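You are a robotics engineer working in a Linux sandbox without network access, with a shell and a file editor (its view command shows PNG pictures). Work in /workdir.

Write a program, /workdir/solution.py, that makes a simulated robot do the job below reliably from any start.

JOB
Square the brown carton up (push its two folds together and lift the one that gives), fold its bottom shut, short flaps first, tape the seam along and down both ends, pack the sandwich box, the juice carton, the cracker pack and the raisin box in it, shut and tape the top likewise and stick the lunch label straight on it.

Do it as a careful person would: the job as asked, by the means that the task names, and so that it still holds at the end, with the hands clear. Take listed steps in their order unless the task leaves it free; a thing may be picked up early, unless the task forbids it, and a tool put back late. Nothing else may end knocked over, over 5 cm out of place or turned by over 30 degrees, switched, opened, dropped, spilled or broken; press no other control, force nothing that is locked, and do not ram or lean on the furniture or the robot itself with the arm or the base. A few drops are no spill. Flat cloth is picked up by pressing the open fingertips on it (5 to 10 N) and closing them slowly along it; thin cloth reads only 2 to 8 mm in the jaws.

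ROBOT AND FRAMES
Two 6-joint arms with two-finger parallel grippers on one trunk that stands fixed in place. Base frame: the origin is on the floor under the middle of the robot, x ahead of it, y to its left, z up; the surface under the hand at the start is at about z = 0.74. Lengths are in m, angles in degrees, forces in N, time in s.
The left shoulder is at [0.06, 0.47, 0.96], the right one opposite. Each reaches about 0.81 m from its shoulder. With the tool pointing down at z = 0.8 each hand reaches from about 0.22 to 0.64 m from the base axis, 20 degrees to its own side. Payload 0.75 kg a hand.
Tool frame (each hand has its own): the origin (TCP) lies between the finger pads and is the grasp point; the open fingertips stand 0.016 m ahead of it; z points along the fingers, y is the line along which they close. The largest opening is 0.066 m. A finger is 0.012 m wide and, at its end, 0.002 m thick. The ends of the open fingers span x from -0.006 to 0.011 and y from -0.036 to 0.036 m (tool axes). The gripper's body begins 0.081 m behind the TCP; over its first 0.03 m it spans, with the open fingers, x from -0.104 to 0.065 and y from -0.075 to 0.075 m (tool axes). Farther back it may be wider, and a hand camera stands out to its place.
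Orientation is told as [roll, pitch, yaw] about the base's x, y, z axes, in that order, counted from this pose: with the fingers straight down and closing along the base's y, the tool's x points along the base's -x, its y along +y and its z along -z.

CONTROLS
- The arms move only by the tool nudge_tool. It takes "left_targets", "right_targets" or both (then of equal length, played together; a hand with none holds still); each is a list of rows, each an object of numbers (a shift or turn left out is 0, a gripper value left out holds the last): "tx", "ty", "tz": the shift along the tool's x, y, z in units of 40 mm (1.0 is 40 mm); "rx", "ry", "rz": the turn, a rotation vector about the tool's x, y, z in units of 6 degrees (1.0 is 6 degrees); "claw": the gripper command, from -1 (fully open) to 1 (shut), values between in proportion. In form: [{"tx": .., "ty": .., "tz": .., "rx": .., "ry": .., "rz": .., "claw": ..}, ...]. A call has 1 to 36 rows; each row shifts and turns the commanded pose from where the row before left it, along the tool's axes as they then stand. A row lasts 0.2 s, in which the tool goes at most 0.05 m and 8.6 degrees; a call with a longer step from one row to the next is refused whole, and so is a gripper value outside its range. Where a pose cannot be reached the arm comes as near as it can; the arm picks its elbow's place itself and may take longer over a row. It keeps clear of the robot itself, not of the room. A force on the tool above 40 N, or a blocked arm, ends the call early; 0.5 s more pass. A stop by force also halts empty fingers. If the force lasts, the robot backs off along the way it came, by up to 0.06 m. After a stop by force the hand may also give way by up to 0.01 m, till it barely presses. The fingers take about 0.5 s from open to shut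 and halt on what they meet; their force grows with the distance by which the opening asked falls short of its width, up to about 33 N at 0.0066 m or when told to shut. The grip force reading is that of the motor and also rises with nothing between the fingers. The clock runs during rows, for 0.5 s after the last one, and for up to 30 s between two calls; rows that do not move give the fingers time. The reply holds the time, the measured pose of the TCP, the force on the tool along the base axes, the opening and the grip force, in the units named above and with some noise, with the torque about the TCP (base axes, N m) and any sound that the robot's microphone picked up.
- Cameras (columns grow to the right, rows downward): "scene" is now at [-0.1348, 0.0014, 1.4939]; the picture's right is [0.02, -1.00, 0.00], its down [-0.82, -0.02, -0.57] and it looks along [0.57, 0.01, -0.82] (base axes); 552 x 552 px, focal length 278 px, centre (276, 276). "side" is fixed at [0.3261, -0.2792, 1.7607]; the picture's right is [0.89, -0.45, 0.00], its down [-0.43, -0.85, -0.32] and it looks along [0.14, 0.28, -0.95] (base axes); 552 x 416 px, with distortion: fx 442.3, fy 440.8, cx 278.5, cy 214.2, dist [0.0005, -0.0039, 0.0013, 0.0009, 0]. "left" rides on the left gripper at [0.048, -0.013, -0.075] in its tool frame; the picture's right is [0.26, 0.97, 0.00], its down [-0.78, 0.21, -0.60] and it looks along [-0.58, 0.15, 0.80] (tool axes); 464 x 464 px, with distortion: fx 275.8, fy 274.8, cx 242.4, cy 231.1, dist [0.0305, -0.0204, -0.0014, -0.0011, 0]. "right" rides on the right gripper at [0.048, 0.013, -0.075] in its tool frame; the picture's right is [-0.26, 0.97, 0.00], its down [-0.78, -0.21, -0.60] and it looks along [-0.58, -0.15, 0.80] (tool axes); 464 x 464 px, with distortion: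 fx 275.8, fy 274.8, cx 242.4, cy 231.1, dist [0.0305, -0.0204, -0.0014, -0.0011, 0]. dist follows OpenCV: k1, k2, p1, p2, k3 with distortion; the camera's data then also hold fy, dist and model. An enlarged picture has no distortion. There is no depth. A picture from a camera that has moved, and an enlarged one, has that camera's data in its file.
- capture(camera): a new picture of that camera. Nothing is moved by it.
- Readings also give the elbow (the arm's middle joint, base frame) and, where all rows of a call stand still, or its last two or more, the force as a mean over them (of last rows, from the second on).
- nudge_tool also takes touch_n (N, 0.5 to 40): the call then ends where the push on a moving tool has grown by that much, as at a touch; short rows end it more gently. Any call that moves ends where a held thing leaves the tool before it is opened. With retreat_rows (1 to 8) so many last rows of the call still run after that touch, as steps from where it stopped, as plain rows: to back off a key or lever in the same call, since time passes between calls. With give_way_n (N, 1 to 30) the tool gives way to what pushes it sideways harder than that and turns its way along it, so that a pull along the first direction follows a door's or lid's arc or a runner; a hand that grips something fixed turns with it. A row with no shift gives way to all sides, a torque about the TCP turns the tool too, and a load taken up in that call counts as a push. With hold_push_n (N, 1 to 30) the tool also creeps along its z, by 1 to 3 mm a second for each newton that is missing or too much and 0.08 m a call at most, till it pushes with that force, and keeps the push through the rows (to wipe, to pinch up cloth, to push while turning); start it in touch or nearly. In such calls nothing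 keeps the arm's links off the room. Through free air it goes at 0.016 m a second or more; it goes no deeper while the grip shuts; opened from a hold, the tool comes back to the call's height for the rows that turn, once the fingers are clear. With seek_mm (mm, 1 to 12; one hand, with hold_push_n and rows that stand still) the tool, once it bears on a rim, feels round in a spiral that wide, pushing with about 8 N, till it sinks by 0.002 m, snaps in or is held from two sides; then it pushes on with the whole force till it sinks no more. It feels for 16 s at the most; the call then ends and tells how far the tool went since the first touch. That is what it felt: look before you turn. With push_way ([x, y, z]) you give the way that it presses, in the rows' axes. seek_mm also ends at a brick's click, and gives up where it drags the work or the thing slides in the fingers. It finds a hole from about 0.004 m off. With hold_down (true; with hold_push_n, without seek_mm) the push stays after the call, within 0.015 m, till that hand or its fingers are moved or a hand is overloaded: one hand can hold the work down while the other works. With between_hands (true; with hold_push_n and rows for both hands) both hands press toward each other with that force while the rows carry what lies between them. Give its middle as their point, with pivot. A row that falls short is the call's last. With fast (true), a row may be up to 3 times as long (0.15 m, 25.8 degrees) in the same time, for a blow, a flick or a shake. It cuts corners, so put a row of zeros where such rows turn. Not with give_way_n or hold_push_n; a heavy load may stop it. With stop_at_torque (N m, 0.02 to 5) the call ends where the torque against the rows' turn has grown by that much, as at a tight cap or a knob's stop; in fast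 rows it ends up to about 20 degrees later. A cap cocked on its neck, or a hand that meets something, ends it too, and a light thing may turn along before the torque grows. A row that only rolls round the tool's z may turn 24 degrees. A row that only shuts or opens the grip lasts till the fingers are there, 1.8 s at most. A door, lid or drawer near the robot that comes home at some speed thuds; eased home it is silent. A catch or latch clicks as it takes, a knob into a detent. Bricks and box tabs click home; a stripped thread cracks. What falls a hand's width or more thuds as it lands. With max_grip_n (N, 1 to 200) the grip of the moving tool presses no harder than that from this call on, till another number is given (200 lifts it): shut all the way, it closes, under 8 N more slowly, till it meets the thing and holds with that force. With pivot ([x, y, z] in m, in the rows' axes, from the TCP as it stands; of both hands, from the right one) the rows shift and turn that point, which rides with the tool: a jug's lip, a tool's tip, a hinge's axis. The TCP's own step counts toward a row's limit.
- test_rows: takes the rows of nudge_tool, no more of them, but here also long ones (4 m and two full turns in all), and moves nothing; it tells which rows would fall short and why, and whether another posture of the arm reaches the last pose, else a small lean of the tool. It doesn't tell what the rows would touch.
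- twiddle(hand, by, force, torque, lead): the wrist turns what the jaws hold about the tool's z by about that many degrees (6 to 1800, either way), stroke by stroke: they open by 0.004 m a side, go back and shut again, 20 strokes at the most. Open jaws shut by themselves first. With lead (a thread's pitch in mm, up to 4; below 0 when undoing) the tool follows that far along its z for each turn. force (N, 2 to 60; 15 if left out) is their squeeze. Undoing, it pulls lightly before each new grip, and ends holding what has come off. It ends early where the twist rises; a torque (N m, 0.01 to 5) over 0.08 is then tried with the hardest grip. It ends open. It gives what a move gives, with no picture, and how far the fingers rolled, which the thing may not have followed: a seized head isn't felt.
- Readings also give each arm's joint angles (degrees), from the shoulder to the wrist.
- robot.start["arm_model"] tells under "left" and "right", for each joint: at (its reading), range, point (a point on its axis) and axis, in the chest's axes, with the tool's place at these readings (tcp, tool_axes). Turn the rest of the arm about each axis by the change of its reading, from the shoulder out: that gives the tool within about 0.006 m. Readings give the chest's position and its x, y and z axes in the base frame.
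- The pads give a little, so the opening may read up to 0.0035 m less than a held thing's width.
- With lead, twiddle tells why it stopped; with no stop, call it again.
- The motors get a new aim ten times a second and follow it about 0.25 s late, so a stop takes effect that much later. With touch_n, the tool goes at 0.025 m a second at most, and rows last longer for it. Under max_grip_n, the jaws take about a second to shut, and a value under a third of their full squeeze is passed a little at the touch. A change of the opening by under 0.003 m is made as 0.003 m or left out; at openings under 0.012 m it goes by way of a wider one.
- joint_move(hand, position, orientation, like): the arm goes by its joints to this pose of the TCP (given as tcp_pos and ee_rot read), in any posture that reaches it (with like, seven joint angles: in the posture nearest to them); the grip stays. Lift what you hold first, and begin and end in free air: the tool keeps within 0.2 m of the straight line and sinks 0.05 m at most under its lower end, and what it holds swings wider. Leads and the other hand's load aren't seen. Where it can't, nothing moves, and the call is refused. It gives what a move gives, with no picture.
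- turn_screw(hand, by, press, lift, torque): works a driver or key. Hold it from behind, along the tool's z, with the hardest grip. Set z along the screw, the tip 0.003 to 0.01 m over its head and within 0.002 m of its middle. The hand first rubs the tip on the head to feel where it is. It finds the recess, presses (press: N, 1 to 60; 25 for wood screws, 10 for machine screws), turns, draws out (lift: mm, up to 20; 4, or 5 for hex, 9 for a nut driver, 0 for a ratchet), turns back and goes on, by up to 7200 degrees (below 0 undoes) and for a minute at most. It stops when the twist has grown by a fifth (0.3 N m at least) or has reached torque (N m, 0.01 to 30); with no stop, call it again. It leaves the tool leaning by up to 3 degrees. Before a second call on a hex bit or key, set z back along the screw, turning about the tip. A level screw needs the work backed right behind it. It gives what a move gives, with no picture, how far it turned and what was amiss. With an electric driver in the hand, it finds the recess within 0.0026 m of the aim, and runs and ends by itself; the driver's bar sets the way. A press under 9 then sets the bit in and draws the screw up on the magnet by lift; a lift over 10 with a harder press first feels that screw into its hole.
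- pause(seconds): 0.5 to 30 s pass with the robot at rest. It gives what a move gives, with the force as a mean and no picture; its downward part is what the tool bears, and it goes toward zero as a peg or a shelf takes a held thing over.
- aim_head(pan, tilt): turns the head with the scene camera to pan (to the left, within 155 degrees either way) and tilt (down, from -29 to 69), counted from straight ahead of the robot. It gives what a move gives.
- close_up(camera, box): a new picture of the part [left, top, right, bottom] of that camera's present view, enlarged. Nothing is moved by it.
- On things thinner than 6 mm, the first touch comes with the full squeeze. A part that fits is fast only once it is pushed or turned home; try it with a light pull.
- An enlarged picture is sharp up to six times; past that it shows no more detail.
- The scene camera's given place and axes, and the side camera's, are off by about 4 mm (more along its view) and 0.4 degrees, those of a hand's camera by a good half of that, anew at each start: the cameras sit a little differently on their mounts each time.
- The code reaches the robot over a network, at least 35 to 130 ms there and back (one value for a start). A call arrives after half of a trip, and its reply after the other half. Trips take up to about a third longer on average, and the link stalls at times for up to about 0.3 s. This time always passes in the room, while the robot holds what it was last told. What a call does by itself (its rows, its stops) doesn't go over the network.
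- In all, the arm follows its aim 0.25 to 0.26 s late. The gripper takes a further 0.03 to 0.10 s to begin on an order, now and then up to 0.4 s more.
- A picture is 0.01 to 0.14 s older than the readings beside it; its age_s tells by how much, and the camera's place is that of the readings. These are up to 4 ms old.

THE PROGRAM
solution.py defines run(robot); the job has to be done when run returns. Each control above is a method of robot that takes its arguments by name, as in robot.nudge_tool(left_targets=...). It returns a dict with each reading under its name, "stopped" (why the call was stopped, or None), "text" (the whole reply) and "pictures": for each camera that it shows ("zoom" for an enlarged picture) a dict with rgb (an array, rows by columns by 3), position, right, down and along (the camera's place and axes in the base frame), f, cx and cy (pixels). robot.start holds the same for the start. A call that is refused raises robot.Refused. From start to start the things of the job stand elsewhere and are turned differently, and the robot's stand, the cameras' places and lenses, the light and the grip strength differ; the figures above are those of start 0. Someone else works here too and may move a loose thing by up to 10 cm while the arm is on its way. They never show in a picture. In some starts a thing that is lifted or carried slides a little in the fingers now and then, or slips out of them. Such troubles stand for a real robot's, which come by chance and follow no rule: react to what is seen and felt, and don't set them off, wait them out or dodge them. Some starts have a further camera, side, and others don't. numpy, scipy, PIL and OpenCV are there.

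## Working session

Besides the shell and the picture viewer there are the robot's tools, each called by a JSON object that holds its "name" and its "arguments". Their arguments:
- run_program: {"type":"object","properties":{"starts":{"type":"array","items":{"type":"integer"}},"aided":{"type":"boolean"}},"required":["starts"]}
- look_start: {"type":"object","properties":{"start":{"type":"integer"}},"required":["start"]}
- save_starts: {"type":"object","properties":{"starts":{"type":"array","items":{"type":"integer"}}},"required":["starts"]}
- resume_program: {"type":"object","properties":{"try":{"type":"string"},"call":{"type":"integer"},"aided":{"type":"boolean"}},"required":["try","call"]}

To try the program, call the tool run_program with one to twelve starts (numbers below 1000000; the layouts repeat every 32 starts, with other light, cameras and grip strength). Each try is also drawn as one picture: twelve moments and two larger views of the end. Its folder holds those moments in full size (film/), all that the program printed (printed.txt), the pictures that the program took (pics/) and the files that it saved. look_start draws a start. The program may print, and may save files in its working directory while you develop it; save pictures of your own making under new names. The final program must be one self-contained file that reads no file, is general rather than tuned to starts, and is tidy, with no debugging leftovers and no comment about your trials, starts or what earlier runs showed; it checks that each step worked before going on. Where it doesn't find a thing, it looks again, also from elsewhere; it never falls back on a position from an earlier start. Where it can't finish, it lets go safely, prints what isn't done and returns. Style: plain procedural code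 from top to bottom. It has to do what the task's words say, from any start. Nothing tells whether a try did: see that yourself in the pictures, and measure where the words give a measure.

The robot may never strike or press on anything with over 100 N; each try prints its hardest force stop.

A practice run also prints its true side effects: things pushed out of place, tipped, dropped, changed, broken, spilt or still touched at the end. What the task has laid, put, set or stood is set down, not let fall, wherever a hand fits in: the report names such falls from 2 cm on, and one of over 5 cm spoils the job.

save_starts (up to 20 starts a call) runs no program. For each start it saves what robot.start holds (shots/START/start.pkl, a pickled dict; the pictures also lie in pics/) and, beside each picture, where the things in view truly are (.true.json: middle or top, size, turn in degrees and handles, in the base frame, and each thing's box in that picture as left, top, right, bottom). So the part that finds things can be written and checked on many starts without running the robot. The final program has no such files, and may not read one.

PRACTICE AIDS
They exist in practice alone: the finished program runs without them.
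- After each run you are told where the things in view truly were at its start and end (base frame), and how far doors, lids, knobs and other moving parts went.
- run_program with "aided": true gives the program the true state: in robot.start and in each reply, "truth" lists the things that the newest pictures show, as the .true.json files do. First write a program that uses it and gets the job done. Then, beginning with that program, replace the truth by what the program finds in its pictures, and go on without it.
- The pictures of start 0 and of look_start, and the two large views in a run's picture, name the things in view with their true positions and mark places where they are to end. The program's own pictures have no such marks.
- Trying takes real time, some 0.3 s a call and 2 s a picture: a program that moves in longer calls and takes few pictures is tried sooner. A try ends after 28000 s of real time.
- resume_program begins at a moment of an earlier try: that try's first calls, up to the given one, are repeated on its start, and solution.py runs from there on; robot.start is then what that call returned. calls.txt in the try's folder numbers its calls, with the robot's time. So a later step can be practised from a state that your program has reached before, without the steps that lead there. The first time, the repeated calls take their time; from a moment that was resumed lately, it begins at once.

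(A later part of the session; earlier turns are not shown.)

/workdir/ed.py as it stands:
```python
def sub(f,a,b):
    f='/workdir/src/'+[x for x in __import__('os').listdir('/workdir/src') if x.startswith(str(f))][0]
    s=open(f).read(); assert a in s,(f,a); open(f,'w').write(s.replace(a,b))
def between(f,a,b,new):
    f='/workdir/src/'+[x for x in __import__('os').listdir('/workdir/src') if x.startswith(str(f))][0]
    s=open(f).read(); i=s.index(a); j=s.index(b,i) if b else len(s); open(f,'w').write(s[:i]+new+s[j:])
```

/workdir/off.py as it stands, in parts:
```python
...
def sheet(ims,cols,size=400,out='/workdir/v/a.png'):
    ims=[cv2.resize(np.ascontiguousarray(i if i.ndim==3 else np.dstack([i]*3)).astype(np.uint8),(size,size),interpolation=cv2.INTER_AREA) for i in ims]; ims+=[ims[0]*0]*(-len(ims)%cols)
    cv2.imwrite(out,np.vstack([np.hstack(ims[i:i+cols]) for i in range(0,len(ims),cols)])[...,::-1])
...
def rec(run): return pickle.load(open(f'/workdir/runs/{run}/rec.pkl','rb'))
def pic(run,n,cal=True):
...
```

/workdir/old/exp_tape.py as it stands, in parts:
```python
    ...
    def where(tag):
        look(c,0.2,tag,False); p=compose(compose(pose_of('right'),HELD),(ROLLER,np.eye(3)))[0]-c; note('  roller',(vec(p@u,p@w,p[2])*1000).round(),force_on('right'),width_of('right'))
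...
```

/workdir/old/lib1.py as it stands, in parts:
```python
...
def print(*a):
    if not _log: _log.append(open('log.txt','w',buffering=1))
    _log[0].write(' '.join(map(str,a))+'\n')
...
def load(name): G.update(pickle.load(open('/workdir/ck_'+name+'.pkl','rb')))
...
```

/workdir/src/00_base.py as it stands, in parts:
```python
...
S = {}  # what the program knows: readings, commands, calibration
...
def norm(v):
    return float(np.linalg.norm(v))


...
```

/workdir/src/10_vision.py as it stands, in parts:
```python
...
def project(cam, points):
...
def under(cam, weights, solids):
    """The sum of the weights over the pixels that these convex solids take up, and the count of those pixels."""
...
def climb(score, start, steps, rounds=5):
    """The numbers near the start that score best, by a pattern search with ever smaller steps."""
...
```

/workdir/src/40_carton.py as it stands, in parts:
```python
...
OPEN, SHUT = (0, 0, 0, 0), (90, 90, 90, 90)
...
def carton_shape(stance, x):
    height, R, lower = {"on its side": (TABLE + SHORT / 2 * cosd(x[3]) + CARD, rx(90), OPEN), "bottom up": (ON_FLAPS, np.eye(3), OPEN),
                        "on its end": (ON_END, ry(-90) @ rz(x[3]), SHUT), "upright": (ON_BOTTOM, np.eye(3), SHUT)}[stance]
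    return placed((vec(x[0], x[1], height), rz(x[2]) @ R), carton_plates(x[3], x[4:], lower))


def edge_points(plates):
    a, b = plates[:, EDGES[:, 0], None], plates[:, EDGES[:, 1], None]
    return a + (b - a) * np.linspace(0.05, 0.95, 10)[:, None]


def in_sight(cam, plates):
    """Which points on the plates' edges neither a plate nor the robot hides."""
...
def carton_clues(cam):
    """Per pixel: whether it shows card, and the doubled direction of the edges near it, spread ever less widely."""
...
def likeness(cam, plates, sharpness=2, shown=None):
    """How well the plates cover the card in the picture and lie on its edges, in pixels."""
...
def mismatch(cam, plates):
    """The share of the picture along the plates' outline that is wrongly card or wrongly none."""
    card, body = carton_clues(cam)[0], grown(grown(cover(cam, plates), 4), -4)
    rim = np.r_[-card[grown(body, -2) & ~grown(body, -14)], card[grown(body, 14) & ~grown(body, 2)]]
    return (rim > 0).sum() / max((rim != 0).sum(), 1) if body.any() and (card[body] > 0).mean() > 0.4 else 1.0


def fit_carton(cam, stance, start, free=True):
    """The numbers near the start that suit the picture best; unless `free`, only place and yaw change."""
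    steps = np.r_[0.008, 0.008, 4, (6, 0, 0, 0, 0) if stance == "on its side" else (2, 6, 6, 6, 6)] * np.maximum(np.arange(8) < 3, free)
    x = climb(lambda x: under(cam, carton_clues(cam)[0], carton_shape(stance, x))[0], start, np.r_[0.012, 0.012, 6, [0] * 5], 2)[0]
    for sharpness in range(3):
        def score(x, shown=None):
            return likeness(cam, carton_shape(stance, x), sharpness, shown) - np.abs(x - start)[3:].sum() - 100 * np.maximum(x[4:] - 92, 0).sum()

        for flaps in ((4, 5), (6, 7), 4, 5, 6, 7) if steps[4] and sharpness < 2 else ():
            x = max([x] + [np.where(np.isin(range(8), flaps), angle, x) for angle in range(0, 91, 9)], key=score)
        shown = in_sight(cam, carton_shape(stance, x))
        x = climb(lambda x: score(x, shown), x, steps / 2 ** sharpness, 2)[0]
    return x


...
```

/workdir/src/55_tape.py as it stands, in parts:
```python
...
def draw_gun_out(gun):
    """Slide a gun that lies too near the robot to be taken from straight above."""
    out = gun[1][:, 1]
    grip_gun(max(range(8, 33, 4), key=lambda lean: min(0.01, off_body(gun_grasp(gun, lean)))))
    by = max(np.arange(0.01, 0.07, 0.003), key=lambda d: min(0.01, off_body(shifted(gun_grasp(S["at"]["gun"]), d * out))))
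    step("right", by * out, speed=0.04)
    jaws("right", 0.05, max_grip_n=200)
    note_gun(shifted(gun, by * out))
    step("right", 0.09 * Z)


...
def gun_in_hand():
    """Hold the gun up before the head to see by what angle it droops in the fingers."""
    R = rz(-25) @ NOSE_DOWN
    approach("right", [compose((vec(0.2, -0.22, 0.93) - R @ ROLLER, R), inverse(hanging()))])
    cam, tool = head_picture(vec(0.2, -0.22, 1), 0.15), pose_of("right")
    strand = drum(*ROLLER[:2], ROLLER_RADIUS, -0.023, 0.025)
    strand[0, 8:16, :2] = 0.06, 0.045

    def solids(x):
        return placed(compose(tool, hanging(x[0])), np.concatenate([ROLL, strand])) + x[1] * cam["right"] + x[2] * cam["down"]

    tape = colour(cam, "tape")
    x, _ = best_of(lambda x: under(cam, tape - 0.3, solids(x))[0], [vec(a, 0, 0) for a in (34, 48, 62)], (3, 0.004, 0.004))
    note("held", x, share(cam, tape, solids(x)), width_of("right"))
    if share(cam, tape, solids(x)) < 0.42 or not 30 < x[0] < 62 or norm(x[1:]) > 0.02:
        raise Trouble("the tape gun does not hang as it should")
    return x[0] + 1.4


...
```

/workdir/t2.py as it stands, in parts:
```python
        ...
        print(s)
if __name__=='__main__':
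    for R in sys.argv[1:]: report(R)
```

```bash
cd /workdir && cat src/00_base.py
```

```text
"""Square up, tape, pack, shut and label a lunch carton with two arms."""
from contextlib import suppress

import cv2
import numpy as np
from scipy.ndimage import map_coordinates
from scipy.spatial.transform import Rotation

X, Y, Z = np.eye(3)
TABLE = 0.74
HANDS = ("left", "right")
SIDE = {"left": -1, "right": 1}
S = {}  # what the program knows: readings, commands, calibration


class Trouble(Exception):
    """A step cannot be done."""


# ---------------------------------------------------------------- geometry

def sind(a):
    return np.sin(np.radians(a))


def cosd(a):
    return np.cos(np.radians(a))


def atand(y, x):
    return np.degrees(np.arctan2(y, x))


def wrap(a, period=360):
    return (a + period / 2) % period - period / 2


def norm(v):
    return float(np.linalg.norm(v))


def unit(v):
    return np.asarray(v, float) / norm(v)


def vec(*v):
    return np.array(v, float)


def rx(a):
    c, s = cosd(a), sind(a)
    return np.array([[1, 0, 0], [0, c, -s], [0, s, c]])


def ry(a):
    c, s = cosd(a), sind(a)
    return np.array([[c, 0, s], [0, 1, 0], [-s, 0, c]])


def rz(a):
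    c, s = cosd(a), sind(a)
    return np.array([[c, -s, 0], [s, c, 0], [0, 0, 1]])


def turn(rotvec):
    return Rotation.from_rotvec(rotvec, degrees=True).as_matrix()


def rotvec(R):
    return Rotation.from_matrix(R).as_rotvec(degrees=True)


def heading(azimuth, tilt=90):
    """A direction at this azimuth, tilted this far from straight down."""
    return vec(cosd(azimuth) * sind(tilt), sind(azimuth) * sind(tilt), -cosd(tilt))


def axes(z, x=None, y=None):
    """Tool axes with the fingers along z, and x or y as near as can be to the given one."""
    z = unit(z)
    if y is not None:
        x = np.cross(y, z)
    x = unit(x - z * np.dot(x, z))
    return np.column_stack([x, np.cross(z, x), z])


def tip_at(point, R):
    """The tool pose that has the fingertips at this point."""
    return point - 0.016 * R[:, 2], R


def blend(a, b, t):
    return a[0] + (b[0] - a[0]) * t, a[1] @ turn(rotvec(a[1].T @ b[1]) * t)


def compose(a, b):
    return a[0] + a[1] @ b[0], a[1] @ b[1]


def inverse(a):
    return -a[1].T @ a[0], a[1].T


def shifted(pose, by):
    return pose[0] + by, pose[1]


# -------------------------------------------------------------- kinematics

DOWN = np.diag([-1.0, 1.0, -1.0])
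Q_LOW = vec(-175, -104, 2, -175, -105, -175)
Q_HIGH = vec(175, 70, 178, 175, 126, 175)
UPPER_ARM = vec(0.05955, 0, 0.3)
FOREARM, HAND = 0.3, 0.1997
SAG = vec(0, 0.11, 0.09, 0.5, 0.2, 0.5)  # degrees per N m of the arm's own weight
GIVE = vec(0.76, 0.22, 0.24, 0.65, 0.2, 5.5)  # degrees per N m from outside
FRICTION = vec(0.08, 0.66, 0.4, 0.14, 0.18, 0.12)  # degrees by which a moving joint trails


def shoulder(hand):
    return vec(0.06, -0.47 * SIDE[hand], 0.96)


def bearing(hand, point):
    d = point - shoulder(hand)
    return atand(d[1], d[0])


def links(hand, q):
    """The joints' axes and places, and the tool's pose."""
    s = SIDE[hand]
    waist = rz(s * q[0])
    upper = waist @ ry(q[1])
    fore = upper @ ry(q[2])
    fork = fore @ rz(s * q[3])
    R = fork @ ry(q[4]) @ rz(s * q[5])
    top = shoulder(hand)
    elbow = top + upper @ UPPER_ARM
    wrist = elbow + FOREARM * fore[:, 2]
    axis = np.array([s * Z, waist[:, 1], waist[:, 1], s * fore[:, 2], fork[:, 1], s * R[:, 2]])
    return axis, np.array([top, top, elbow, wrist, wrist, wrist]), (wrist + HAND * R[:, 2], R)


def forward(hand, q):
    return links(hand, q)[2]


def arm_angles(hand, wrist):
    """The first three joint angles that put the wrist here, or as near as the arm reaches."""
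    d, upper = wrist - shoulder(hand), norm(UPPER_ARM)
    c = np.clip((d @ d - upper ** 2 - FOREARM ** 2) / (2 * upper * FOREARM), -1, 1)
    bend, crook = np.degrees(np.arccos(c)), atand(UPPER_ARM[0], UPPER_ARM[2])
    lift = atand(np.hypot(d[0], d[1]), d[2]) - atand(FOREARM * sind(bend), upper + FOREARM * c) - crook
    return vec(SIDE[hand] * atand(d[1], d[0]), lift, bend + crook)


def postures(hand, pose, margin=0.0):
    """The sets of joint angles that reach this pose."""
    s, wrist = SIDE[hand], pose[0] - HAND * pose[1][:, 2]
    if norm(wrist - shoulder(hand)) > norm(UPPER_ARM) + FOREARM:
        return []
    arm = arm_angles(hand, wrist)
    M = (rz(s * arm[0]) @ ry(arm[1] + arm[2])).T @ pose[1]
    pitch = np.degrees(np.arccos(np.clip(M[2, 2], -1, 1)))
    both = [vec(*arm, s * atand(f * M[1, 2], f * M[0, 2]), f * pitch, s * atand(f * M[2, 1], -f * M[2, 0])) for f in (1, -1)]
    return [q for q in both if np.all(q > Q_LOW + margin) and np.all(q < Q_HIGH - margin)]


def nearest_posture(hand, pose, like):
    found = postures(hand, pose)
    if not found:
        raise Trouble(f"the {hand} hand cannot reach {np.round(pose[0], 3)}")
    return min(found, key=lambda q: np.abs(q - like).sum())


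def ease(hand, poses, pitch=1):
    """The posture from which the arm best follows these poses, and how many degrees it has to spare.

    A wrist that is pitched to the same side as `pitch` is preferred.
    """
    best = (None, -90)
    for first in postures(hand, poses[0]):
        way = [first]
        for pose in poses[1:]:
            way += sorted(postures(hand, pose), key=lambda q: np.abs(q - way[-1]).sum())[:1]
        if len(way) == len(poses):
            way = np.array(way)
            jump = np.abs(np.diff(way, axis=0)).max(initial=0)
            spare = min((way - Q_LOW).min(), (Q_HIGH - way).min(), np.abs(way[:, 4]).min() - 10, way[:, 2].min() - 20, 70 - jump)
            spare = min(spare, 25 if first[4] * pitch > 0 else 18) - np.abs(way[:, [3, 5]]).mean() / 20
            best = max(best, (first, spare), key=lambda b: b[1])
    return best


def droop(hand, q):
    """How far the joints give way under the arm's weight and its load."""
    axis, at, (p, R) = links(hand, q)
    top, elbow, wrist = at[1], at[2], at[3]
    masses = [(1, 0.8, top + 0.75 * (elbow - top)), (2, 1.11, elbow + 0.49 * (wrist - elbow)),
              (4, 0.53, wrist + 0.058 * R[:, 2]), (5, 0.59, wrist + R @ vec(-0.024, 0, 0.112))]
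    torque = np.zeros(6)
    for last, mass, centre in masses:
        torque[:last + 1] += (np.cross(centre - at, -9.81 * mass * Z) * axis).sum(1)[:last + 1]
    mass, centre = S["load"][hand]
    outside = np.cross(p + R @ centre - at, -9.81 * mass * Z) - np.cross(p + R @ S["point"][hand] - at, S["push"][hand])
    return SAG * torque + GIVE * (outside * axis).sum(1)


# ------------------------------------------------------------------ motion

def call(name, **arguments):
    try:
        reply = getattr(S["robot"], name)(**arguments)
    except S["robot"].Refused as refusal:
        raise stop(str(refusal))
    if "left_tcp_pos" in reply:
        S["reading"] = reply
    return reply


def read_joints(hand):
    return np.delete(S["reading"][hand + "_joint angles"], 2)


def read_pose(hand):
    r = S["reading"]
    return np.array(r[hand + "_tcp_pos"]), Rotation.from_euler("xyz", r[hand + "_ee_rot"], degrees=True).as_matrix() @ DOWN


def corrected(hand, q, pose, offset):
    """A pose as read, put right by the offsets of the joints."""
    return compose(compose(forward(hand, q + offset), inverse(forward(hand, q))), pose)


def pose_of(hand):
    """Where the tool truly is."""
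    return corrected(hand, read_joints(hand), read_pose(hand), S["offset"][hand])


def aim_of(hand):
    """Where the tool was last meant to be."""
    return forward(hand, S["aim"][hand])


def width_of(hand):
    return S["reading"][hand + "_gripper_width"]


def force_on(hand):
    return np.array(S["reading"][hand + "_ft_force"])


def begin(robot):
    S.update(robot=robot, reading=robot.start, aim={}, sent={}, lean={}, load={}, offset={}, mount={}, trim={},
             push={}, point={}, order={}, lost={}, things={}, at={}, held={}, holding=None, done=[], doubts=[], head=np.zeros(6), view=None)
    for hand in HANDS:
        S["offset"][hand], S["mount"][hand], S["trim"][hand] = np.zeros(6), np.zeros(6), np.zeros(6)
        S["load"][hand], S["point"][hand] = (0.0, np.zeros(3)), 0.016 * Z
        take_stock(hand)


def take_stock(hand):
    """Start afresh from where the arm has come to rest."""
    S["aim"][hand] = read_joints(hand) + S["offset"][hand]
    S["sent"][hand], S["lean"][hand], S["push"][hand] = read_pose(hand), np.zeros(6), np.zeros(3)
    S["order"][hand], S["lost"][hand] = read_joints(hand), True


def command_for(hand, q):
    """The joint command that brings the arm truly to q, against sag and friction."""
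    order = q - S["offset"][hand] - droop(hand, q) + S["trim"][hand]
    S["lean"][hand] = np.clip(S["lean"][hand] + (order - S["order"][hand]) / 0.15, -1, 1)
    S["aim"][hand], S["order"][hand] = q, order
    return np.clip(order + FRICTION * S["lean"][hand], Q_LOW + 0.2, Q_HIGH - 0.2)


def swing(hand, q):
    """Go by the joints; this also tells the arm its command anew after a stop."""
    order = command_for(hand, q)
    p, R = forward(hand, order)
    angles = Rotation.from_matrix(R @ DOWN).as_euler("xyz", degrees=True)
    reply = call("joint_move", hand=hand, position=p.tolist(), orientation=angles.tolist(),
                 like=np.insert(order, 2, 0).tolist())
    S["sent"][hand], S["lost"][hand] = (p, R), False
    if reply["stopped"]:
        raise stop(reply["stopped"])


def stop(why):
    for hand in HANDS:
        take_stock(hand)
    return Trouble("a hand was stopped: " + why[:90])


def wake(hand):
    if S["lost"][hand]:
        with suppress(Trouble):
            swing(hand, S["aim"][hand])


def row_count(a, b, speed, spin):
    return int(np.ceil(max(norm(b[0] - a[0]) / speed, norm(rotvec(a[1].T @ b[1])) / spin) / 0.2 - 1e-6))


def move(left=None, right=None, speed=0.12, spin=32, rest=0, grip=None, push=None, least=1, **options):
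    """Take one hand or both through these poses on straight lines, pushing with the given forces."""
    ways = {h: [w] if isinstance(w, tuple) else list(w) for h, w in zip(HANDS, (left, right)) if w is not None}
    for h in ways:
        wake(h)
    steps = {h: [] for h in ways}
    last = {h: aim_of(h) for h in ways}
    for goals in zip(*ways.values()):
        n = max([least] + [row_count(last[h], g, speed, spin) for h, g in zip(ways, goals)])
        for h, g in zip(ways, goals):
            steps[h] += [blend(last[h], g, (k + 1) / n) for k in range(n)]
            last[h] = g
    joints, orders = {}, {}
    for h in ways:
        joints[h] = [S["aim"][h]]
        for pose in steps[h]:
            joints[h].append(nearest_posture(h, pose, joints[h][-1]))
    for h in ways:
        orders[h] = []
        pushes = np.linspace(S["push"][h], (push or {}).get(h, S["push"][h]), len(joints[h]))
        for q, S["push"][h] in zip(joints[h][1:], pushes[1:]):
            orders[h].append(forward(h, command_for(h, q)))
        orders[h] += orders[h][-1:] * rest
    play(orders, grip or {}, options)


def play(orders, grip, options):
    lines = {h: [S["sent"][h]] for h in orders}
    for goals in zip(*orders.values()):
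        n = max([1] + [row_count(lines[h][-1], g, 0.24, 42) for h, g in zip(orders, goals)])
        for h, g in zip(orders, goals):
            lines[h] += [blend(lines[h][-1], g, (k + 1) / n) for k in range(n)]
    total = len(next(iter(lines.values()))) - 1
    for first in range(0, total, 36):
        parts = {h: line[first:first + 37] for h, line in lines.items()}
        targets = {h + "_targets": [as_row(a, b, grip.get(h)) for a, b in zip(part, part[1:])] for h, part in parts.items()}
        reply = call("nudge_tool", **targets, **options)
        if reply["stopped"] or "out of reach" in reply["text"]:
            raise stop(reply["stopped"] or "out of reach")
        for h, part in parts.items():
            S["sent"][h] = part[-1]


def as_row(a, b, opening):
    step = np.r_[a[1].T @ (b[0] - a[0]) / 0.04, rotvec(a[1].T @ b[1]) / 6]
    row = dict(zip(("tx", "ty", "tz", "rx", "ry", "rz"), step.tolist()))
    if opening is not None:
        row["claw"] = float(np.clip(1 - 2 * opening / 0.066, -1, 1))
    return row


def go(hand, way, grip=None, push=None, **options):
    move(**{hand: way}, grip=None if grip is None else {hand: grip}, push=None if push is None else {hand: push}, **options)


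def step(hand, by, **options):
    go(hand, shifted(aim_of(hand), by), **options)


def check_free(hand, limit):
    """Make sure that nothing has held this hand up on its way down."""
    if (pose_of(hand)[0] - aim_of(hand)[0])[2] > limit:
        raise Trouble(f"the {hand} hand has met something")


def jaws(hand, opening, rows=3, **options):
    """Open or shut the fingers to this width; returns the width they have come to."""
    call("nudge_tool", **{hand + "_targets": [as_row(S["sent"][hand], S["sent"][hand], opening)] * rows}, **options)
    return width_of(hand)


# ------------------------------------------------------ ways through free air

CORNERS = np.array([[i, j, k] for i in (0, 1) for j in (0, 1) for k in (0, 1)], float)
GRIPPER = np.vstack([np.linspace(a, b, 4) * (1, s, 1) for s in (-1, 1) for a, b in (
    ((0, 0, 16), (20, 20, -50)), ((0, 36, 16), (20, 55, -50)), ((0, 36, 16), (-20, 55, -50)), ((20, 76, -74), (20, 10, -74)),
    ((-20, 76, -74), (-20, 10, -74)), ((20, 76, -98), (-20, 76, -98)), ((65, 24, -70), (65, 24, -90)),
    ((-50, 22, -110), (-104, 22, -96)), ((-113, 22, -120), (-60, 22, -137)), ((35, 35, -110), (35, 35, -205)),
    ((-35, 35, -110), (-35, 35, -205)))]) / 1000
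HAND_BOXES = np.array([((0, 0, -30), (20, 50, 46)), ((0, 0, -86), (20, 76, 12)), ((-24, 0, -103), (89, 24, 34)), ((0, 0, -155), (35, 35, 50))]) / 1000
FURNITURE = [((vec(0, 0, TABLE - 1), np.eye(3)), vec(2, 2, 1))]
BODY = [((vec(*middle), np.eye(3)), vec(*half)) for middle, half in (  # the robot's deck, its mast and the feet of its arms
    ((-0.81, 0, -0.165), (1, 2, 1)), ((-0.2, 0, 1.2), (0.08, 0.06, 0.4)),
    ((0.06, -0.47, 0.83), (0.11, 0.09, 0.085)), ((0.06, 0.47, 0.83), (0.11, 0.09, 0.085)))]
HOME = {h: vec(0.22, -0.42 * SIDE[h], 1.24) for h in HANDS}  # a place for the wrist that is clear of everything


def placed(pose, points):
    return pose[0] + points @ pose[1].T


def lattice(low, high):
    """Points all over a box."""
    return np.stack(np.meshgrid(*[np.linspace(a, b, int((b - a) / 0.03) + 2) for a, b in zip(low, high)]), -1).reshape(-1, 3)


def footprint(x, half):
    """Points all over a rectangle, deep enough in the table to tell how far it overlaps a thing."""
    return placed((vec(x[0], x[1], TABLE - 0.1), rz(x[2])), lattice((-half[0], -half[1], 0), (*half, 0))[::2])


def mark(name, pose, low, high):
    """Note a box that the arms have to keep clear of, in the axes of this pose; it reaches down to the floor."""
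    low = (*low[:2], -TABLE)
    S["things"][name] = (compose(pose, (np.add(low, high) / 2, np.eye(3))), np.subtract(high, low) / 2)


def take_up(hand, name, points, load=(0.0, np.zeros(3))):
    """Note that this hand holds a thing that takes up these points in the tool's axes."""
    S["holding"], S["held"], S["load"][hand], S["taken at"] = name, {hand: points}, load, aim_of(hand)
    S["things"].pop(name, None)


def let_go(hand):
    S["holding"], S["held"], S["load"][hand] = None, {}, (0.0, np.zeros(3))


def gap_to(points, boxes):
    """The least distance of the points from these boxes, each given by its pose and half sides."""
    middles, turns, halves = (np.array(part) for part in zip(*[(p, R, half) for (p, R), half in boxes]))
    out = np.abs((points - middles[:, None]) @ turns) - halves[:, None]
    return (np.linalg.norm(np.maximum(out, 0), axis=2) + np.minimum(out.max(2), 0)).min()


def arm_boxes(hand):
    _, at, (p, R) = links(hand, S["aim"][hand])
    forearm = ((at[2] + at[3]) / 2, axes(at[3] - at[2], x=Z)), vec(0.035, 0.035, 0.17)
    return [((p + R @ middle, R), half) for middle, half in HAND_BOXES] + [forearm]


def obstacles(hand):
    """The boxes that this hand keeps clear of: the room, the robot's body and its other arm."""
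    return FURNITURE + BODY + list(S["things"].values()) + arm_boxes(HANDS[hand == "left"])


def clearance(hand, q, boxes):
    _, at, pose = links(hand, q)
    forearm = np.linspace(at[2], at[3], 5) - 0.035 * Z
    return gap_to(np.vstack([placed(pose, GRIPPER), placed(pose, S["held"].get(hand, GRIPPER[:1])), forearm]), boxes)


def wrist_of(hand, q):
    return links(hand, q)[1][3]


def leg(hand, a, b):
    """Postures on the way from a to b, the wrist on a straight line and its joints turning evenly."""
    first, last = wrist_of(hand, a), wrist_of(hand, b)
    count = int(max(np.abs(b - a).max() / 7, norm(last - first) / 0.035)) + 1
    return [np.r_[arm_angles(hand, first + (last - first) * t), (a + (b - a) * t)[3:]] for t in np.arange(1, count + 1) / count]


def route(hand, start, end):
    """The shortest chain of legs that keeps clear of the things, by way of raised postures where needed."""
    stops, boxes = [start, end], obstacles(hand)
    for q in (start, end):
        out = [wrist_of(hand, q) - shoulder(hand) + up * Z for up in (0.06, 0.12, 0.2)]
        wrists = [shoulder(hand) + d * min(1, 0.53 / norm(d)) for d in out] + [HOME[hand]]
        stops += [np.r_[arm_angles(hand, w), q[3:]] for w in wrists]
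    gaps = [clearance(hand, q, boxes) for q in stops]
    queue, done = [(0, 0, [])], set()
    while True:
        queue.sort(key=lambda entry: entry[0])
        cost, at, legs = queue.pop(0)
        if at == 1:
            return legs
        if at in done:
            continue
        done.add(at)
        for to in set(range(len(stops))) - done:
            way = leg(hand, stops[at], stops[to])
            need = min(0.03, gaps[at] - 0.003 if at == 0 else 1, gaps[to] - 0.003 if to == 1 else 1)
            short = max(0, need - min(clearance(hand, q, boxes) for q in way))
            queue.append((cost + len(way) + 2 + 10000 * short, to, legs + way))


def travel(hand, end, grip=None):
    """Go through free air to this posture; the wrist passes its stretched posture only at home, by its joints."""
    wake(hand)
    S["push"][hand] = np.zeros(3)
    if S["aim"][hand][4] * end[4] < 0:
        before, after = (np.r_[arm_angles(hand, HOME[hand]), 0, s * 22 * np.sign(end[4]), end[5]] for s in (-1, 1))
        travel(hand, before, grip)
        swing(hand, after)
    play({hand: [forward(hand, command_for(hand, q)) for q in route(hand, S["aim"][hand], end)]}, {hand: grip}, {})


def approach(hand, poses, grip=None):
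    """Travel to the first of these poses, in the posture from which the arm best follows the rest."""
    q = ease(hand, poses, S["aim"][hand][4])[0]
    if q is None:
        raise Trouble(f"the {hand} hand cannot reach {np.round(poses[-1][0], 3)}")
    travel(hand, q, grip)


def park(*hands, grip=None):
    for hand in hands:
        home = np.r_[arm_angles(hand, HOME[hand]), 0, 100, 0]
        if np.abs(S["aim"][hand] - home).max() > 5:
            travel(hand, home, grip)


def lack(room, wanted):
    """A penalty for having less room than wanted; it grows steeply where hardly any is left."""
    return (max(0.0, wanted - room) ** 2 + 100 * max(0.0, 0.3 * wanted - room) ** 2) * 1e4


def crowding(points, wanted=0.02, but=("carton",)):
    """A penalty for points that come near the things, but for those named."""
    return lack(gap_to(points, [box for name, box in S["things"].items() if name not in but]), wanted)


def strain(hand, poses, but=("carton",)):
    """A penalty for poses at the limits of the arm, or with little room round the hand."""
    stretch = max(norm(p - HAND * R[:, 2] - shoulder(hand)) for p, R in poses)
    points = np.vstack([placed(pose, GRIPPER) for pose in poses])
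    room = crowding(points, 0.02, but) + lack(gap_to(points, BODY), 0.02)
    return lack(0.575 - stretch, 0.05) + lack(ease(hand, poses)[1] / 1000, 0.005) + room
```

```bash
cd /workdir && cat > t10.py <<'E'
from off import *
def state(run,k):
    s,_=pickle.load(open(f'runs/{run}/ck{k}.pkl','rb')); S.update(s)
if __name__=='__main__':
    ims=[]
    for a in sys.argv[1:]:
        run,k,n=a.split(':'); k,n=int(k),int(n); state(run,k)
        R=[r for r in rec(run)[0] if r[0]<=n][-1]; S['aim']=dict(R[2]); S['sent']=dict(R[1])
        cam=pic(run,n); st=S['stance']; S['flaps'][:]=SHUT
        xs=[np.r_[S['carton'],0,SHUT]]
        xs=[fit_carton(cam,st,xs[0],False),fit_carton(cam,st,xs[0])]
        for x in xs:
            P=carton_shape(st,x); print(a,x,likeness(cam,P),under(cam,carton_clues(cam)[0],P)[0],mismatch(cam,P))
            im=cam['rgb'].copy()
            for p in project(cam,edge_points(P))[in_sight(cam,P)]: cv2.circle(im,(int(p[0]),int(p[1])),1,(0,255,0),-1)
            ims.append(im)
        ims.append(carton_clues(cam)[0]*127+128)
    sheet(ims,3,450)
E
grep "==" runs/068_start2/log.txt runs/068_start11/log.txt | cut -c1-100; grep -h "seen" runs/068_start2/log.txt | tail -8 | cut -c1-170; grep -h "seen" runs/068_start11/log.txt | sed -n 6,16p | cut -c1-170
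```

```text
runs/068_start2/log.txt:[0] == 0 get_ready  t=0 cpu=0
runs/068_start2/log.txt:[61] == 1 square_up  t=117 cpu=5
runs/068_start2/log.txt:[104] == 2 stand_bottom_up  t=208 cpu=12
runs/068_start2/log.txt:[126] == 3 fold_short_flaps bottom up t=260 cpu=15
runs/068_start2/log.txt:[137] == 4 turn_for_taping bottom up t=293 cpu=16
runs/068_start2/log.txt:[148] == 5 fold_long_flaps bottom up t=315 cpu=18
runs/068_start2/log.txt:[176] == 6 tape_seam bottom up t=381 cpu=20
runs/068_start2/log.txt:[563] == end t=1040 cpu=43
runs/068_start11/log.txt:[0] == 0 get_ready  t=0 cpu=0
runs/068_start11/log.txt:[56] == 1 square_up  t=110 cpu=5
runs/068_start11/log.txt:[98] == 2 stand_bottom_up  t=200 cpu=11
runs/068_start11/log.txt:[120] == 3 fold_short_flaps bottom up t=251 cpu=14
runs/068_start11/log.txt:[131] == 4 turn_for_taping bottom up t=285 cpu=15
runs/068_start11/log.txt:[142] == 5 fold_long_flaps bottom up t=307 cpu=17
runs/068_start11/log.txt:[170] == 6 tape_seam bottom up t=372 cpu=19
runs/068_start11/log.txt:[261] == 7 lay_on_end  t=514 cpu=23
runs/068_start11/log.txt:[284] == 8 stand_upright  t=568 cpu=27
runs/068_start11/log.txt:[295] == 9 pack sandwich box t=594 cpu=32
runs/068_start11/log.txt:[315] == 10 pack juice carton t=626 cpu=34
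runs/068_start11/log.txt:[335] == 11 pack cracker pack t=659 cpu=36
runs/068_start11/log.txt:[355] == 12 pack raisin box t=692 cpu=38
runs/068_start11/log.txt:[375] == 13 fold_short_flaps upright t=723 cpu=39
runs/068_start11/log.txt:[386] == 14 turn_for_taping upright t=755 cpu=41
runs/068_start11/log.txt:[397] == 15 fold_long_flaps upright t=777 cpu=43
runs/068_start11/log.txt:[425] == 16 tape_seam upright t=844 cpu=44
runs/068_start11/log.txt:[486] == 17 stick_label  t=945 cpu=47
runs/068_start11/log.txt:[537] == end t=1037 cpu=51
[316] seen bottom up [ 0.331 -0.093] [-28   4  92  91  86  56] 0.100 | m[ 0.329 -0.095  0.866] y-28.0 t90 bbf=90 fbf=90 lbf=90 rbf=90 rw=88
[317] seen bottom up [ 0.331 -0.093] [-28   4  92  90  85  56] 0.100 | m[ 0.329 -0.095  0.866] y-28.0 t90 bbf=90 fbf=90 lbf=90 rbf=90 rw=88
[374] seen bottom up [ 0.331 -0.092] [-28   4  92  90  88  56] 0.100 | m[ 0.329 -0.093  0.866] y-28.0 t90 bbf=90 fbf=90 lbf=90 rbf=90 rw=88
[375] seen bottom up [ 0.331 -0.092] [-28   4  92  90  88  58] 0.100 | m[ 0.329 -0.093  0.866] y-28.0 t90 bbf=90 fbf=90 lbf=90 rbf=90 rw=88
[432] seen bottom up [ 0.33  -0.092] [-26   4  92  90  91  56] 0.110 | m[ 0.328 -0.093  0.866] y-28.0 t90 bbf=90 fbf=90 lbf=90 rbf=90 rw=88
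[433] seen bottom up [ 0.33  -0.092] [-26   4  92  90  91  56] 0.110 | m[ 0.328 -0.093  0.866] y-28.0 t90 bbf=90 fbf=90 lbf=90 rbf=90 rw=88
[502] seen bottom up [ 0.33  -0.091] [-26   4  92  90  91  57] 0.110 | m[ 0.328 -0.092  0.866] y-28.0 t90 bbf=90 fbf=90 lbf=90 rbf=90 rw=88
[503] seen bottom up [ 0.33  -0.091] [-26   4  92  90  91  56] 0.110 | m[ 0.328 -0.092  0.866] y-28.0 t90 bbf=90 fbf=90 lbf=90 rbf=90 rw=88
[121] seen bottom up [0.367 0.003] [-87   3   1   2  -1   1] 0.020 | m[0.363 0.005 0.866] y-87.0 t90 lw=87 rw=87
[131] seen bottom up [0.371 0.002] [-88   2  85  82  -4   3] 0.000 | m[0.364 0.003 0.866] y-87.0 t90 lbf=81 lw=88 rbf=79 rw=88
[132] seen bottom up [0.371 0.002] [-88   2  85  82  -4   3] 0.000 | m[0.364 0.003 0.866] y-87.0 t90 lbf=81 lw=88 rbf=79 rw=88
[142] seen bottom up [ 0.342 -0.09 ] [-26   4  80  81  -2   2] 0.000 | m[ 0.339 -0.09   0.866] y-27.0 t90 ftf=1 lbf=81 lw=87 rbf=79 rw=87
[143] seen bottom up [ 0.342 -0.09 ] [-26   3  79  81  -2   2] 0.000 | m[ 0.339 -0.09   0.866] y-27.0 t90 ftf=1 lbf=81 lw=87 rbf=79 rw=87
[170] seen bottom up [ 0.339 -0.094] [-26   3  88  91  53  53] 0.010 | m[ 0.336 -0.092  0.866] y-27.0 t90 bbf=53 fbf=52 ftf=2 lbf=89 rbf=89 rw=88
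[171] seen bottom up [ 0.339 -0.094] [-26   2  88  90  55  53] 0.010 | m[ 0.336 -0.092  0.866] y-27.0 t90 bbf=53 fbf=52 ftf=2 lbf=89 rbf=89 rw=88
[189] seen bottom up [ 0.339 -0.094] [-26   2  88  90  55  53] 0.010 | m[ 0.336 -0.092  0.866] y-27.0 t90 fbf=52 ftf=2 lbf=89 lw=88 rbf=89 rw=88
[258] seen bottom up [ 0.338 -0.092] [-26   4  90  90  88  92] 0.040 | m[ 0.336 -0.09   0.866] y-26.0 t90 bbf=90 fbf=90 lbf=90 rbf=90 rw=88
[263] seen bottom up [ 0.338 -0.092] [-26   4  90  90  88  92] 0.040 2768 | m[ 0.336 -0.09   0.866] y-26.0 t90 bbf=90 fbf=90 lbf=90 rbf=90 rw=88
[284] seen on its end [0.405 0.045] [-10  -2  -2   3   3   0] 0.010 2439 | m[0.401 0.046 0.849] y79.0 t88 
```

```bash
cd /workdir && python3 t10.py 068_start2:6:316 068_start11:6:258
```

```text
068_start2:6:316 [  0.333  -0.094 -27.      0.     90.     90.     90.     90.   ] 33681.38717482716 33608.09765625 0.04501025702908169
068_start2:6:316 [  0.331  -0.093 -27.      3.     90.     91.5    90.75   91.5  ] 34754.416725744144 34111.09765625 0.028851488810800813
068_start11:6:258 [  0.341  -0.093 -25.5     0.     90.     90.     90.     90.   ] 36293.661250954174 36056.5927734375 0.015130755942098052
068_start11:6:258 [  0.339  -0.092 -26.      3.75   90.     90.     88.5    91.5  ] 37137.1998963819 36460.5927734375 0.0028445197603340798
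```

View /workdir/v/a.png

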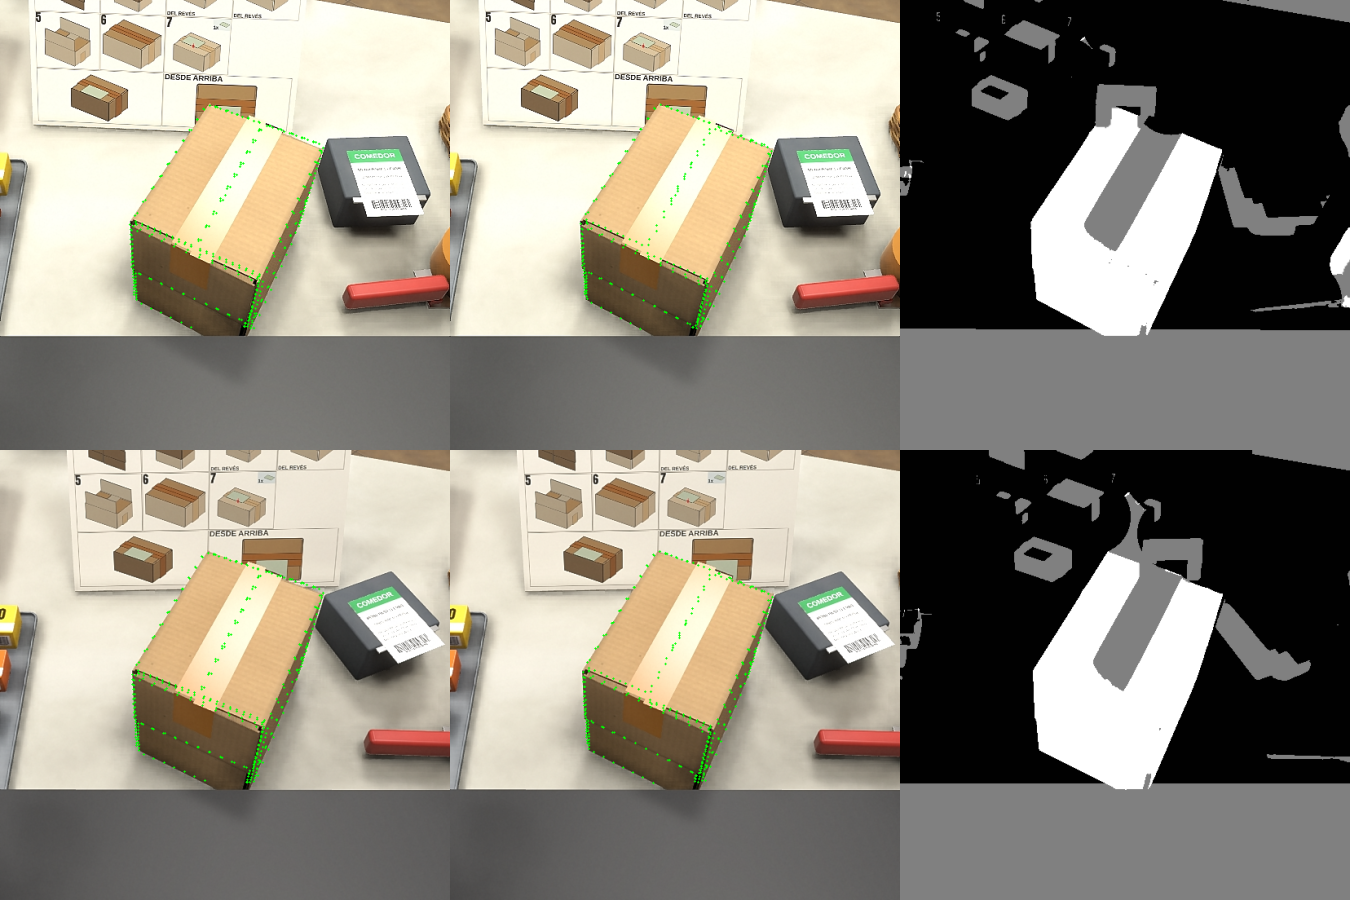

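```bash
cd /workdir && cat > t11.py <<'E'
from t10 import *
import re
for d in sorted(glob.glob('runs/06[678]_start*')):
    run=d.split('/')[1]
    try: L=open(d+'/log.txt').read().split('\n'); R0=rec(run)
    except Exception: continue
    k=None; cnt=0
    for l in L:
        m=re.match(r'\[(\d+)\] == (\d+) ',l)
        if m: k=int(m.group(2)); cnt=0
        m=re.match(r'\[(\d+)\] seen (bottom up|upright) \[ *(\S+) +(\S+?) *\] \[ *(\S+)',l)
        if m and k in(6,16) and (('bbf=90 fbf=90' in l and k==6) or ('btf=90' in l and 'ftf=90' in l and k==16)) and cnt<1:
            cnt+=1; n=int(m.group(1)); state(run,k)
            R=[r for r in R0[0] if r[0]<=n][-1]; S['aim']=dict(R[2]); S['sent']=dict(R[1])
            try: cam=pic(run,n)
            except Exception: continue
            st=S['stance']; S['flaps'][:]=SHUT
            x=fit_carton(cam,st,np.r_[S['carton'],0,SHUT])
            out=[]
            for f in (6,7):
                b=x.copy(); b[4:]=90
                out.append(round(max(likeness(cam,carton_shape(st,np.where(np.arange(8)==f,a,b)),s)-likeness(cam,carton_shape(st,b),s) for a in range(45,70,3) for s in (0,1,2))))
            print(run,k,n,x[3:].round(),round(mismatch(cam,carton_shape(st,x)),2),out)
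E
python3 t11.py
```

```text
066_start6 6 237 [ 4. 90. 90. 82. 90.] 0.01 [-499, -855]
068_start11 6 258 [ 4. 90. 90. 88. 92.] 0.0 [-615, 47]
068_start2 6 246 [ 3. 90. 91. 91. 92.] 0.03 [-991, 23]
068_start5 6 239 [ 4. 90. 91. 82. 92.] 0.0 [-571, -532]
```

```bash
cd /workdir && cat > _e.py <<'E'
from ed import *
sub(40,'''    x = climb(lambda x: under(cam, carton_clues(cam)[0], carton_shape(stance, x))[0], start, np.r_[0.012, 0.012, 6, [0] * 5], 2)[0]
''','''    x = climb(lambda x: under(cam, carton_clues(cam)[0], carton_shape(stance, x))[0], start, np.r_[0.012, 0.012, 6, [0] * 5], 2)[0]
    trust = np.r_[0, 0, 0, 1, np.where(start[4:] > 80, 10, 1)]  # shut flaps tend to stay so
''')
sub(40,"- np.abs(x - start)[3:].sum() - 100","- trust @ np.abs(x - start) - 100")
sub(55,"max(range(8, 33, 4), key","max(range(8, 21, 4), key")
sub(55,"norm(x[1:]) > 0.02:","norm(x[1:]) > 0.03:")
E
python3 _e.py
cat > t11.py <<'E'
from t10 import *
import re
for d in sorted(glob.glob('runs/06[5678]_start*')):
    run=d.split('/')[1]
    try: L=open(d+'/log.txt').read().split('\n'); R0=rec(run)
    except Exception: continue
    k=None; cnt=0; got=set()
    for l in L:
        m=re.match(r'\[(\d+)\] == (\d+) ',l)
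        if m: k=int(m.group(2))
        m=re.match(r'\[(\d+)\] seen (bottom up|upright) ',l)
        if m and k in(6,16):
            e='b' if k==6 else 't'; t=[re.search(f'{w}{e}f=(\\d+)',l) for w in 'bf']
            if None in t: continue
            t=[int(v.group(1)) for v in t]; key=(k,t[0]>80)
            if key in got: continue
            got.add(key); n=int(m.group(1)); state(run,k)
            R=[r for r in R0[0] if r[0]<=n][-1]; S['aim']=dict(R[2]); S['sent']=dict(R[1])
            try: cam=pic(run,n)
            except Exception: continue
            st=S['stance']; S['flaps'][:]=SHUT
            x=fit_carton(cam,st,np.r_[S['carton'],0,SHUT])
            print(run[1:3],run[9:],k,t,x[3:].round(),round(mismatch(cam,carton_shape(st,x)),2))
E
python3 t11.py
```

```text
Traceback (most recent call last):
  File "/workdir/t11.py", line 22, in <module>
    x=fit_carton(cam,st,np.r_[S['carton'],0,SHUT])
  File "<string>", line 91, in fit_carton
  File "<string>", line 257, in climb
  File "<string>", line 91, in <lambda>
  File "<string>", line 59, in carton_clues
KeyError: 'brown things'
```

```bash
cd /workdir && sed -i 's/06\[5678\]_start/06[678]_start/' t11.py && python3 t11.py; ls runs/068_start2/ | head -30;  ls runs/068_start2/pics | wc -l; python3 -c "
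from off import *
for r in ('068_start2','068_start1','068_start3','068_start10','068_start15','066_start1'):
    try: print(r,len(rec(r)[1]),len(glob.glob(f'runs/{r}/pics/*.png')))
    except Exception as e: print(r,e)
"
```

```text
66 6 6 [53, 52] [ 2. 87. 90. 54. 53.] 0.02
66 6 6 [90, 90] [ 3. 90. 90. 89. 90.] 0.01
67 11 6 [53, 52] [ 2. 89. 91. 54. 53.] 0.01
67 5 6 [53, 52] [ 3. 88. 90. 52. 54.] 0.01
68 11 6 [53, 52] [ 2. 88. 90. 55. 53.] 0.01
68 11 6 [90, 90] [ 4. 90. 90. 90. 92.] 0.0
68 2 6 [53, 52] [ 2. 88. 90. 55. 53.] 0.02
68 2 6 [90, 90] [ 3. 90. 90. 90. 92.] 0.03
68 5 6 [53, 52] [ 3. 88. 90. 53. 55.] 0.0
68 5 6 [90, 90] [ 4. 90. 90. 90. 92.] 0.01
calls.txt
ck0.pkl
ck1.pkl
ck2.pkl
ck3.pkl
ck4.pkl
ck5.pkl
ck6.pkl
film
film.png
log.txt
pics
printed.txt
rec.pkl
solution.py
238
068_start2 115 119
068_start1 [Errno 2] No such file or directory: '/workdir/runs/068_start1/rec.pkl'
068_start3 144 148
068_start10 124 128
068_start15 135 139
066_start1 122 126
```

```bash
cd /workdir && grep -h "\] tape\|==" runs/068_start3/log.txt | cut -c1-120 | sed -n 7,24p; grep -h "\] tape \[[ 0-9]\{1,9\}\]" runs/06[678]_start*/log.txt | cut -d']' -f2 | tr '\n' ' '; python3 -c "
from off import *
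r='068_start3'; ks=sorted(rec(r)[1]); print([k for k in ks if 245<k<320])
sheet([pic(r,254)['rgb'],pic(r,[k for k in ks if k>254][0])['rgb']],2,600)
"
```

```text
[183] == 6 tape_seam bottom up t=400 cpu=26
[254] tape [ 9 11 13 16 18 21 24 26 28 29 30 31 31 31 31 30 29 28 27 25]
[254] tape [1 1 1]
[256] tape [23 22 22]
[315] tape [ 9 11 13 16 19 21 24 26 28 29 30 31 31 31 31 30 29 28 27 24]
[315] tape [19 14 13]
[317] tape [23 20 21]
[317] == 7 lay_on_end  t=630 cpu=34
[336] == 8 stand_upright  t=677 cpu=38
[347] == 9 pack sandwich box t=705 cpu=44
[367] == 10 pack juice carton t=734 cpu=46
[387] == 11 pack cracker pack t=769 cpu=47
[408] == 12 pack raisin box t=806 cpu=49
[428] == 13 fold_short_flaps upright t=836 cpu=51
[439] == 14 turn_for_taping upright t=870 cpu=53
[450] == 15 fold_long_flaps upright t=893 cpu=56
[478] == 16 tape_seam upright t=965 cpu=60
[537] tape [ 9  8  9 10 13 15 16 19 21 22 24 26 26 27 28 29 29 29 28 26]
 tape [42 39 36  tape [22 23 23  tape [13 15 16  tape [17 16 15  tape [19 15 13  tape [23 21 22  tape [1 3 3  tape [1 2 2  tape [58 56 56  tape [22 23 22  tape [39 38 34  tape [17 15 14  tape [48 42 38  tape [17 17 17  tape [ 8 10 11  tape [10  8  8  tape [55 56 53  tape [24 25 26  tape [46 43 44  tape [23 23 21  tape [46 44 44  tape [21 20 18  tape [28 26 25  tape [12 10 10  tape [54 53 50  tape [25 23 24  tape [40 38 37  tape [17 15 13  tape [1 1 1  tape [23 22 22  tape [19 14 13  tape [23 20 21  tape [16 19 20  tape [15 14 15  tape [26 24 22  tape [10  9  9  tape [10  8  8  tape [9 7 8 [253, 254, 256, 258, 259, 262, 269, 271, 297, 302, 314, 315, 317, 319]
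```

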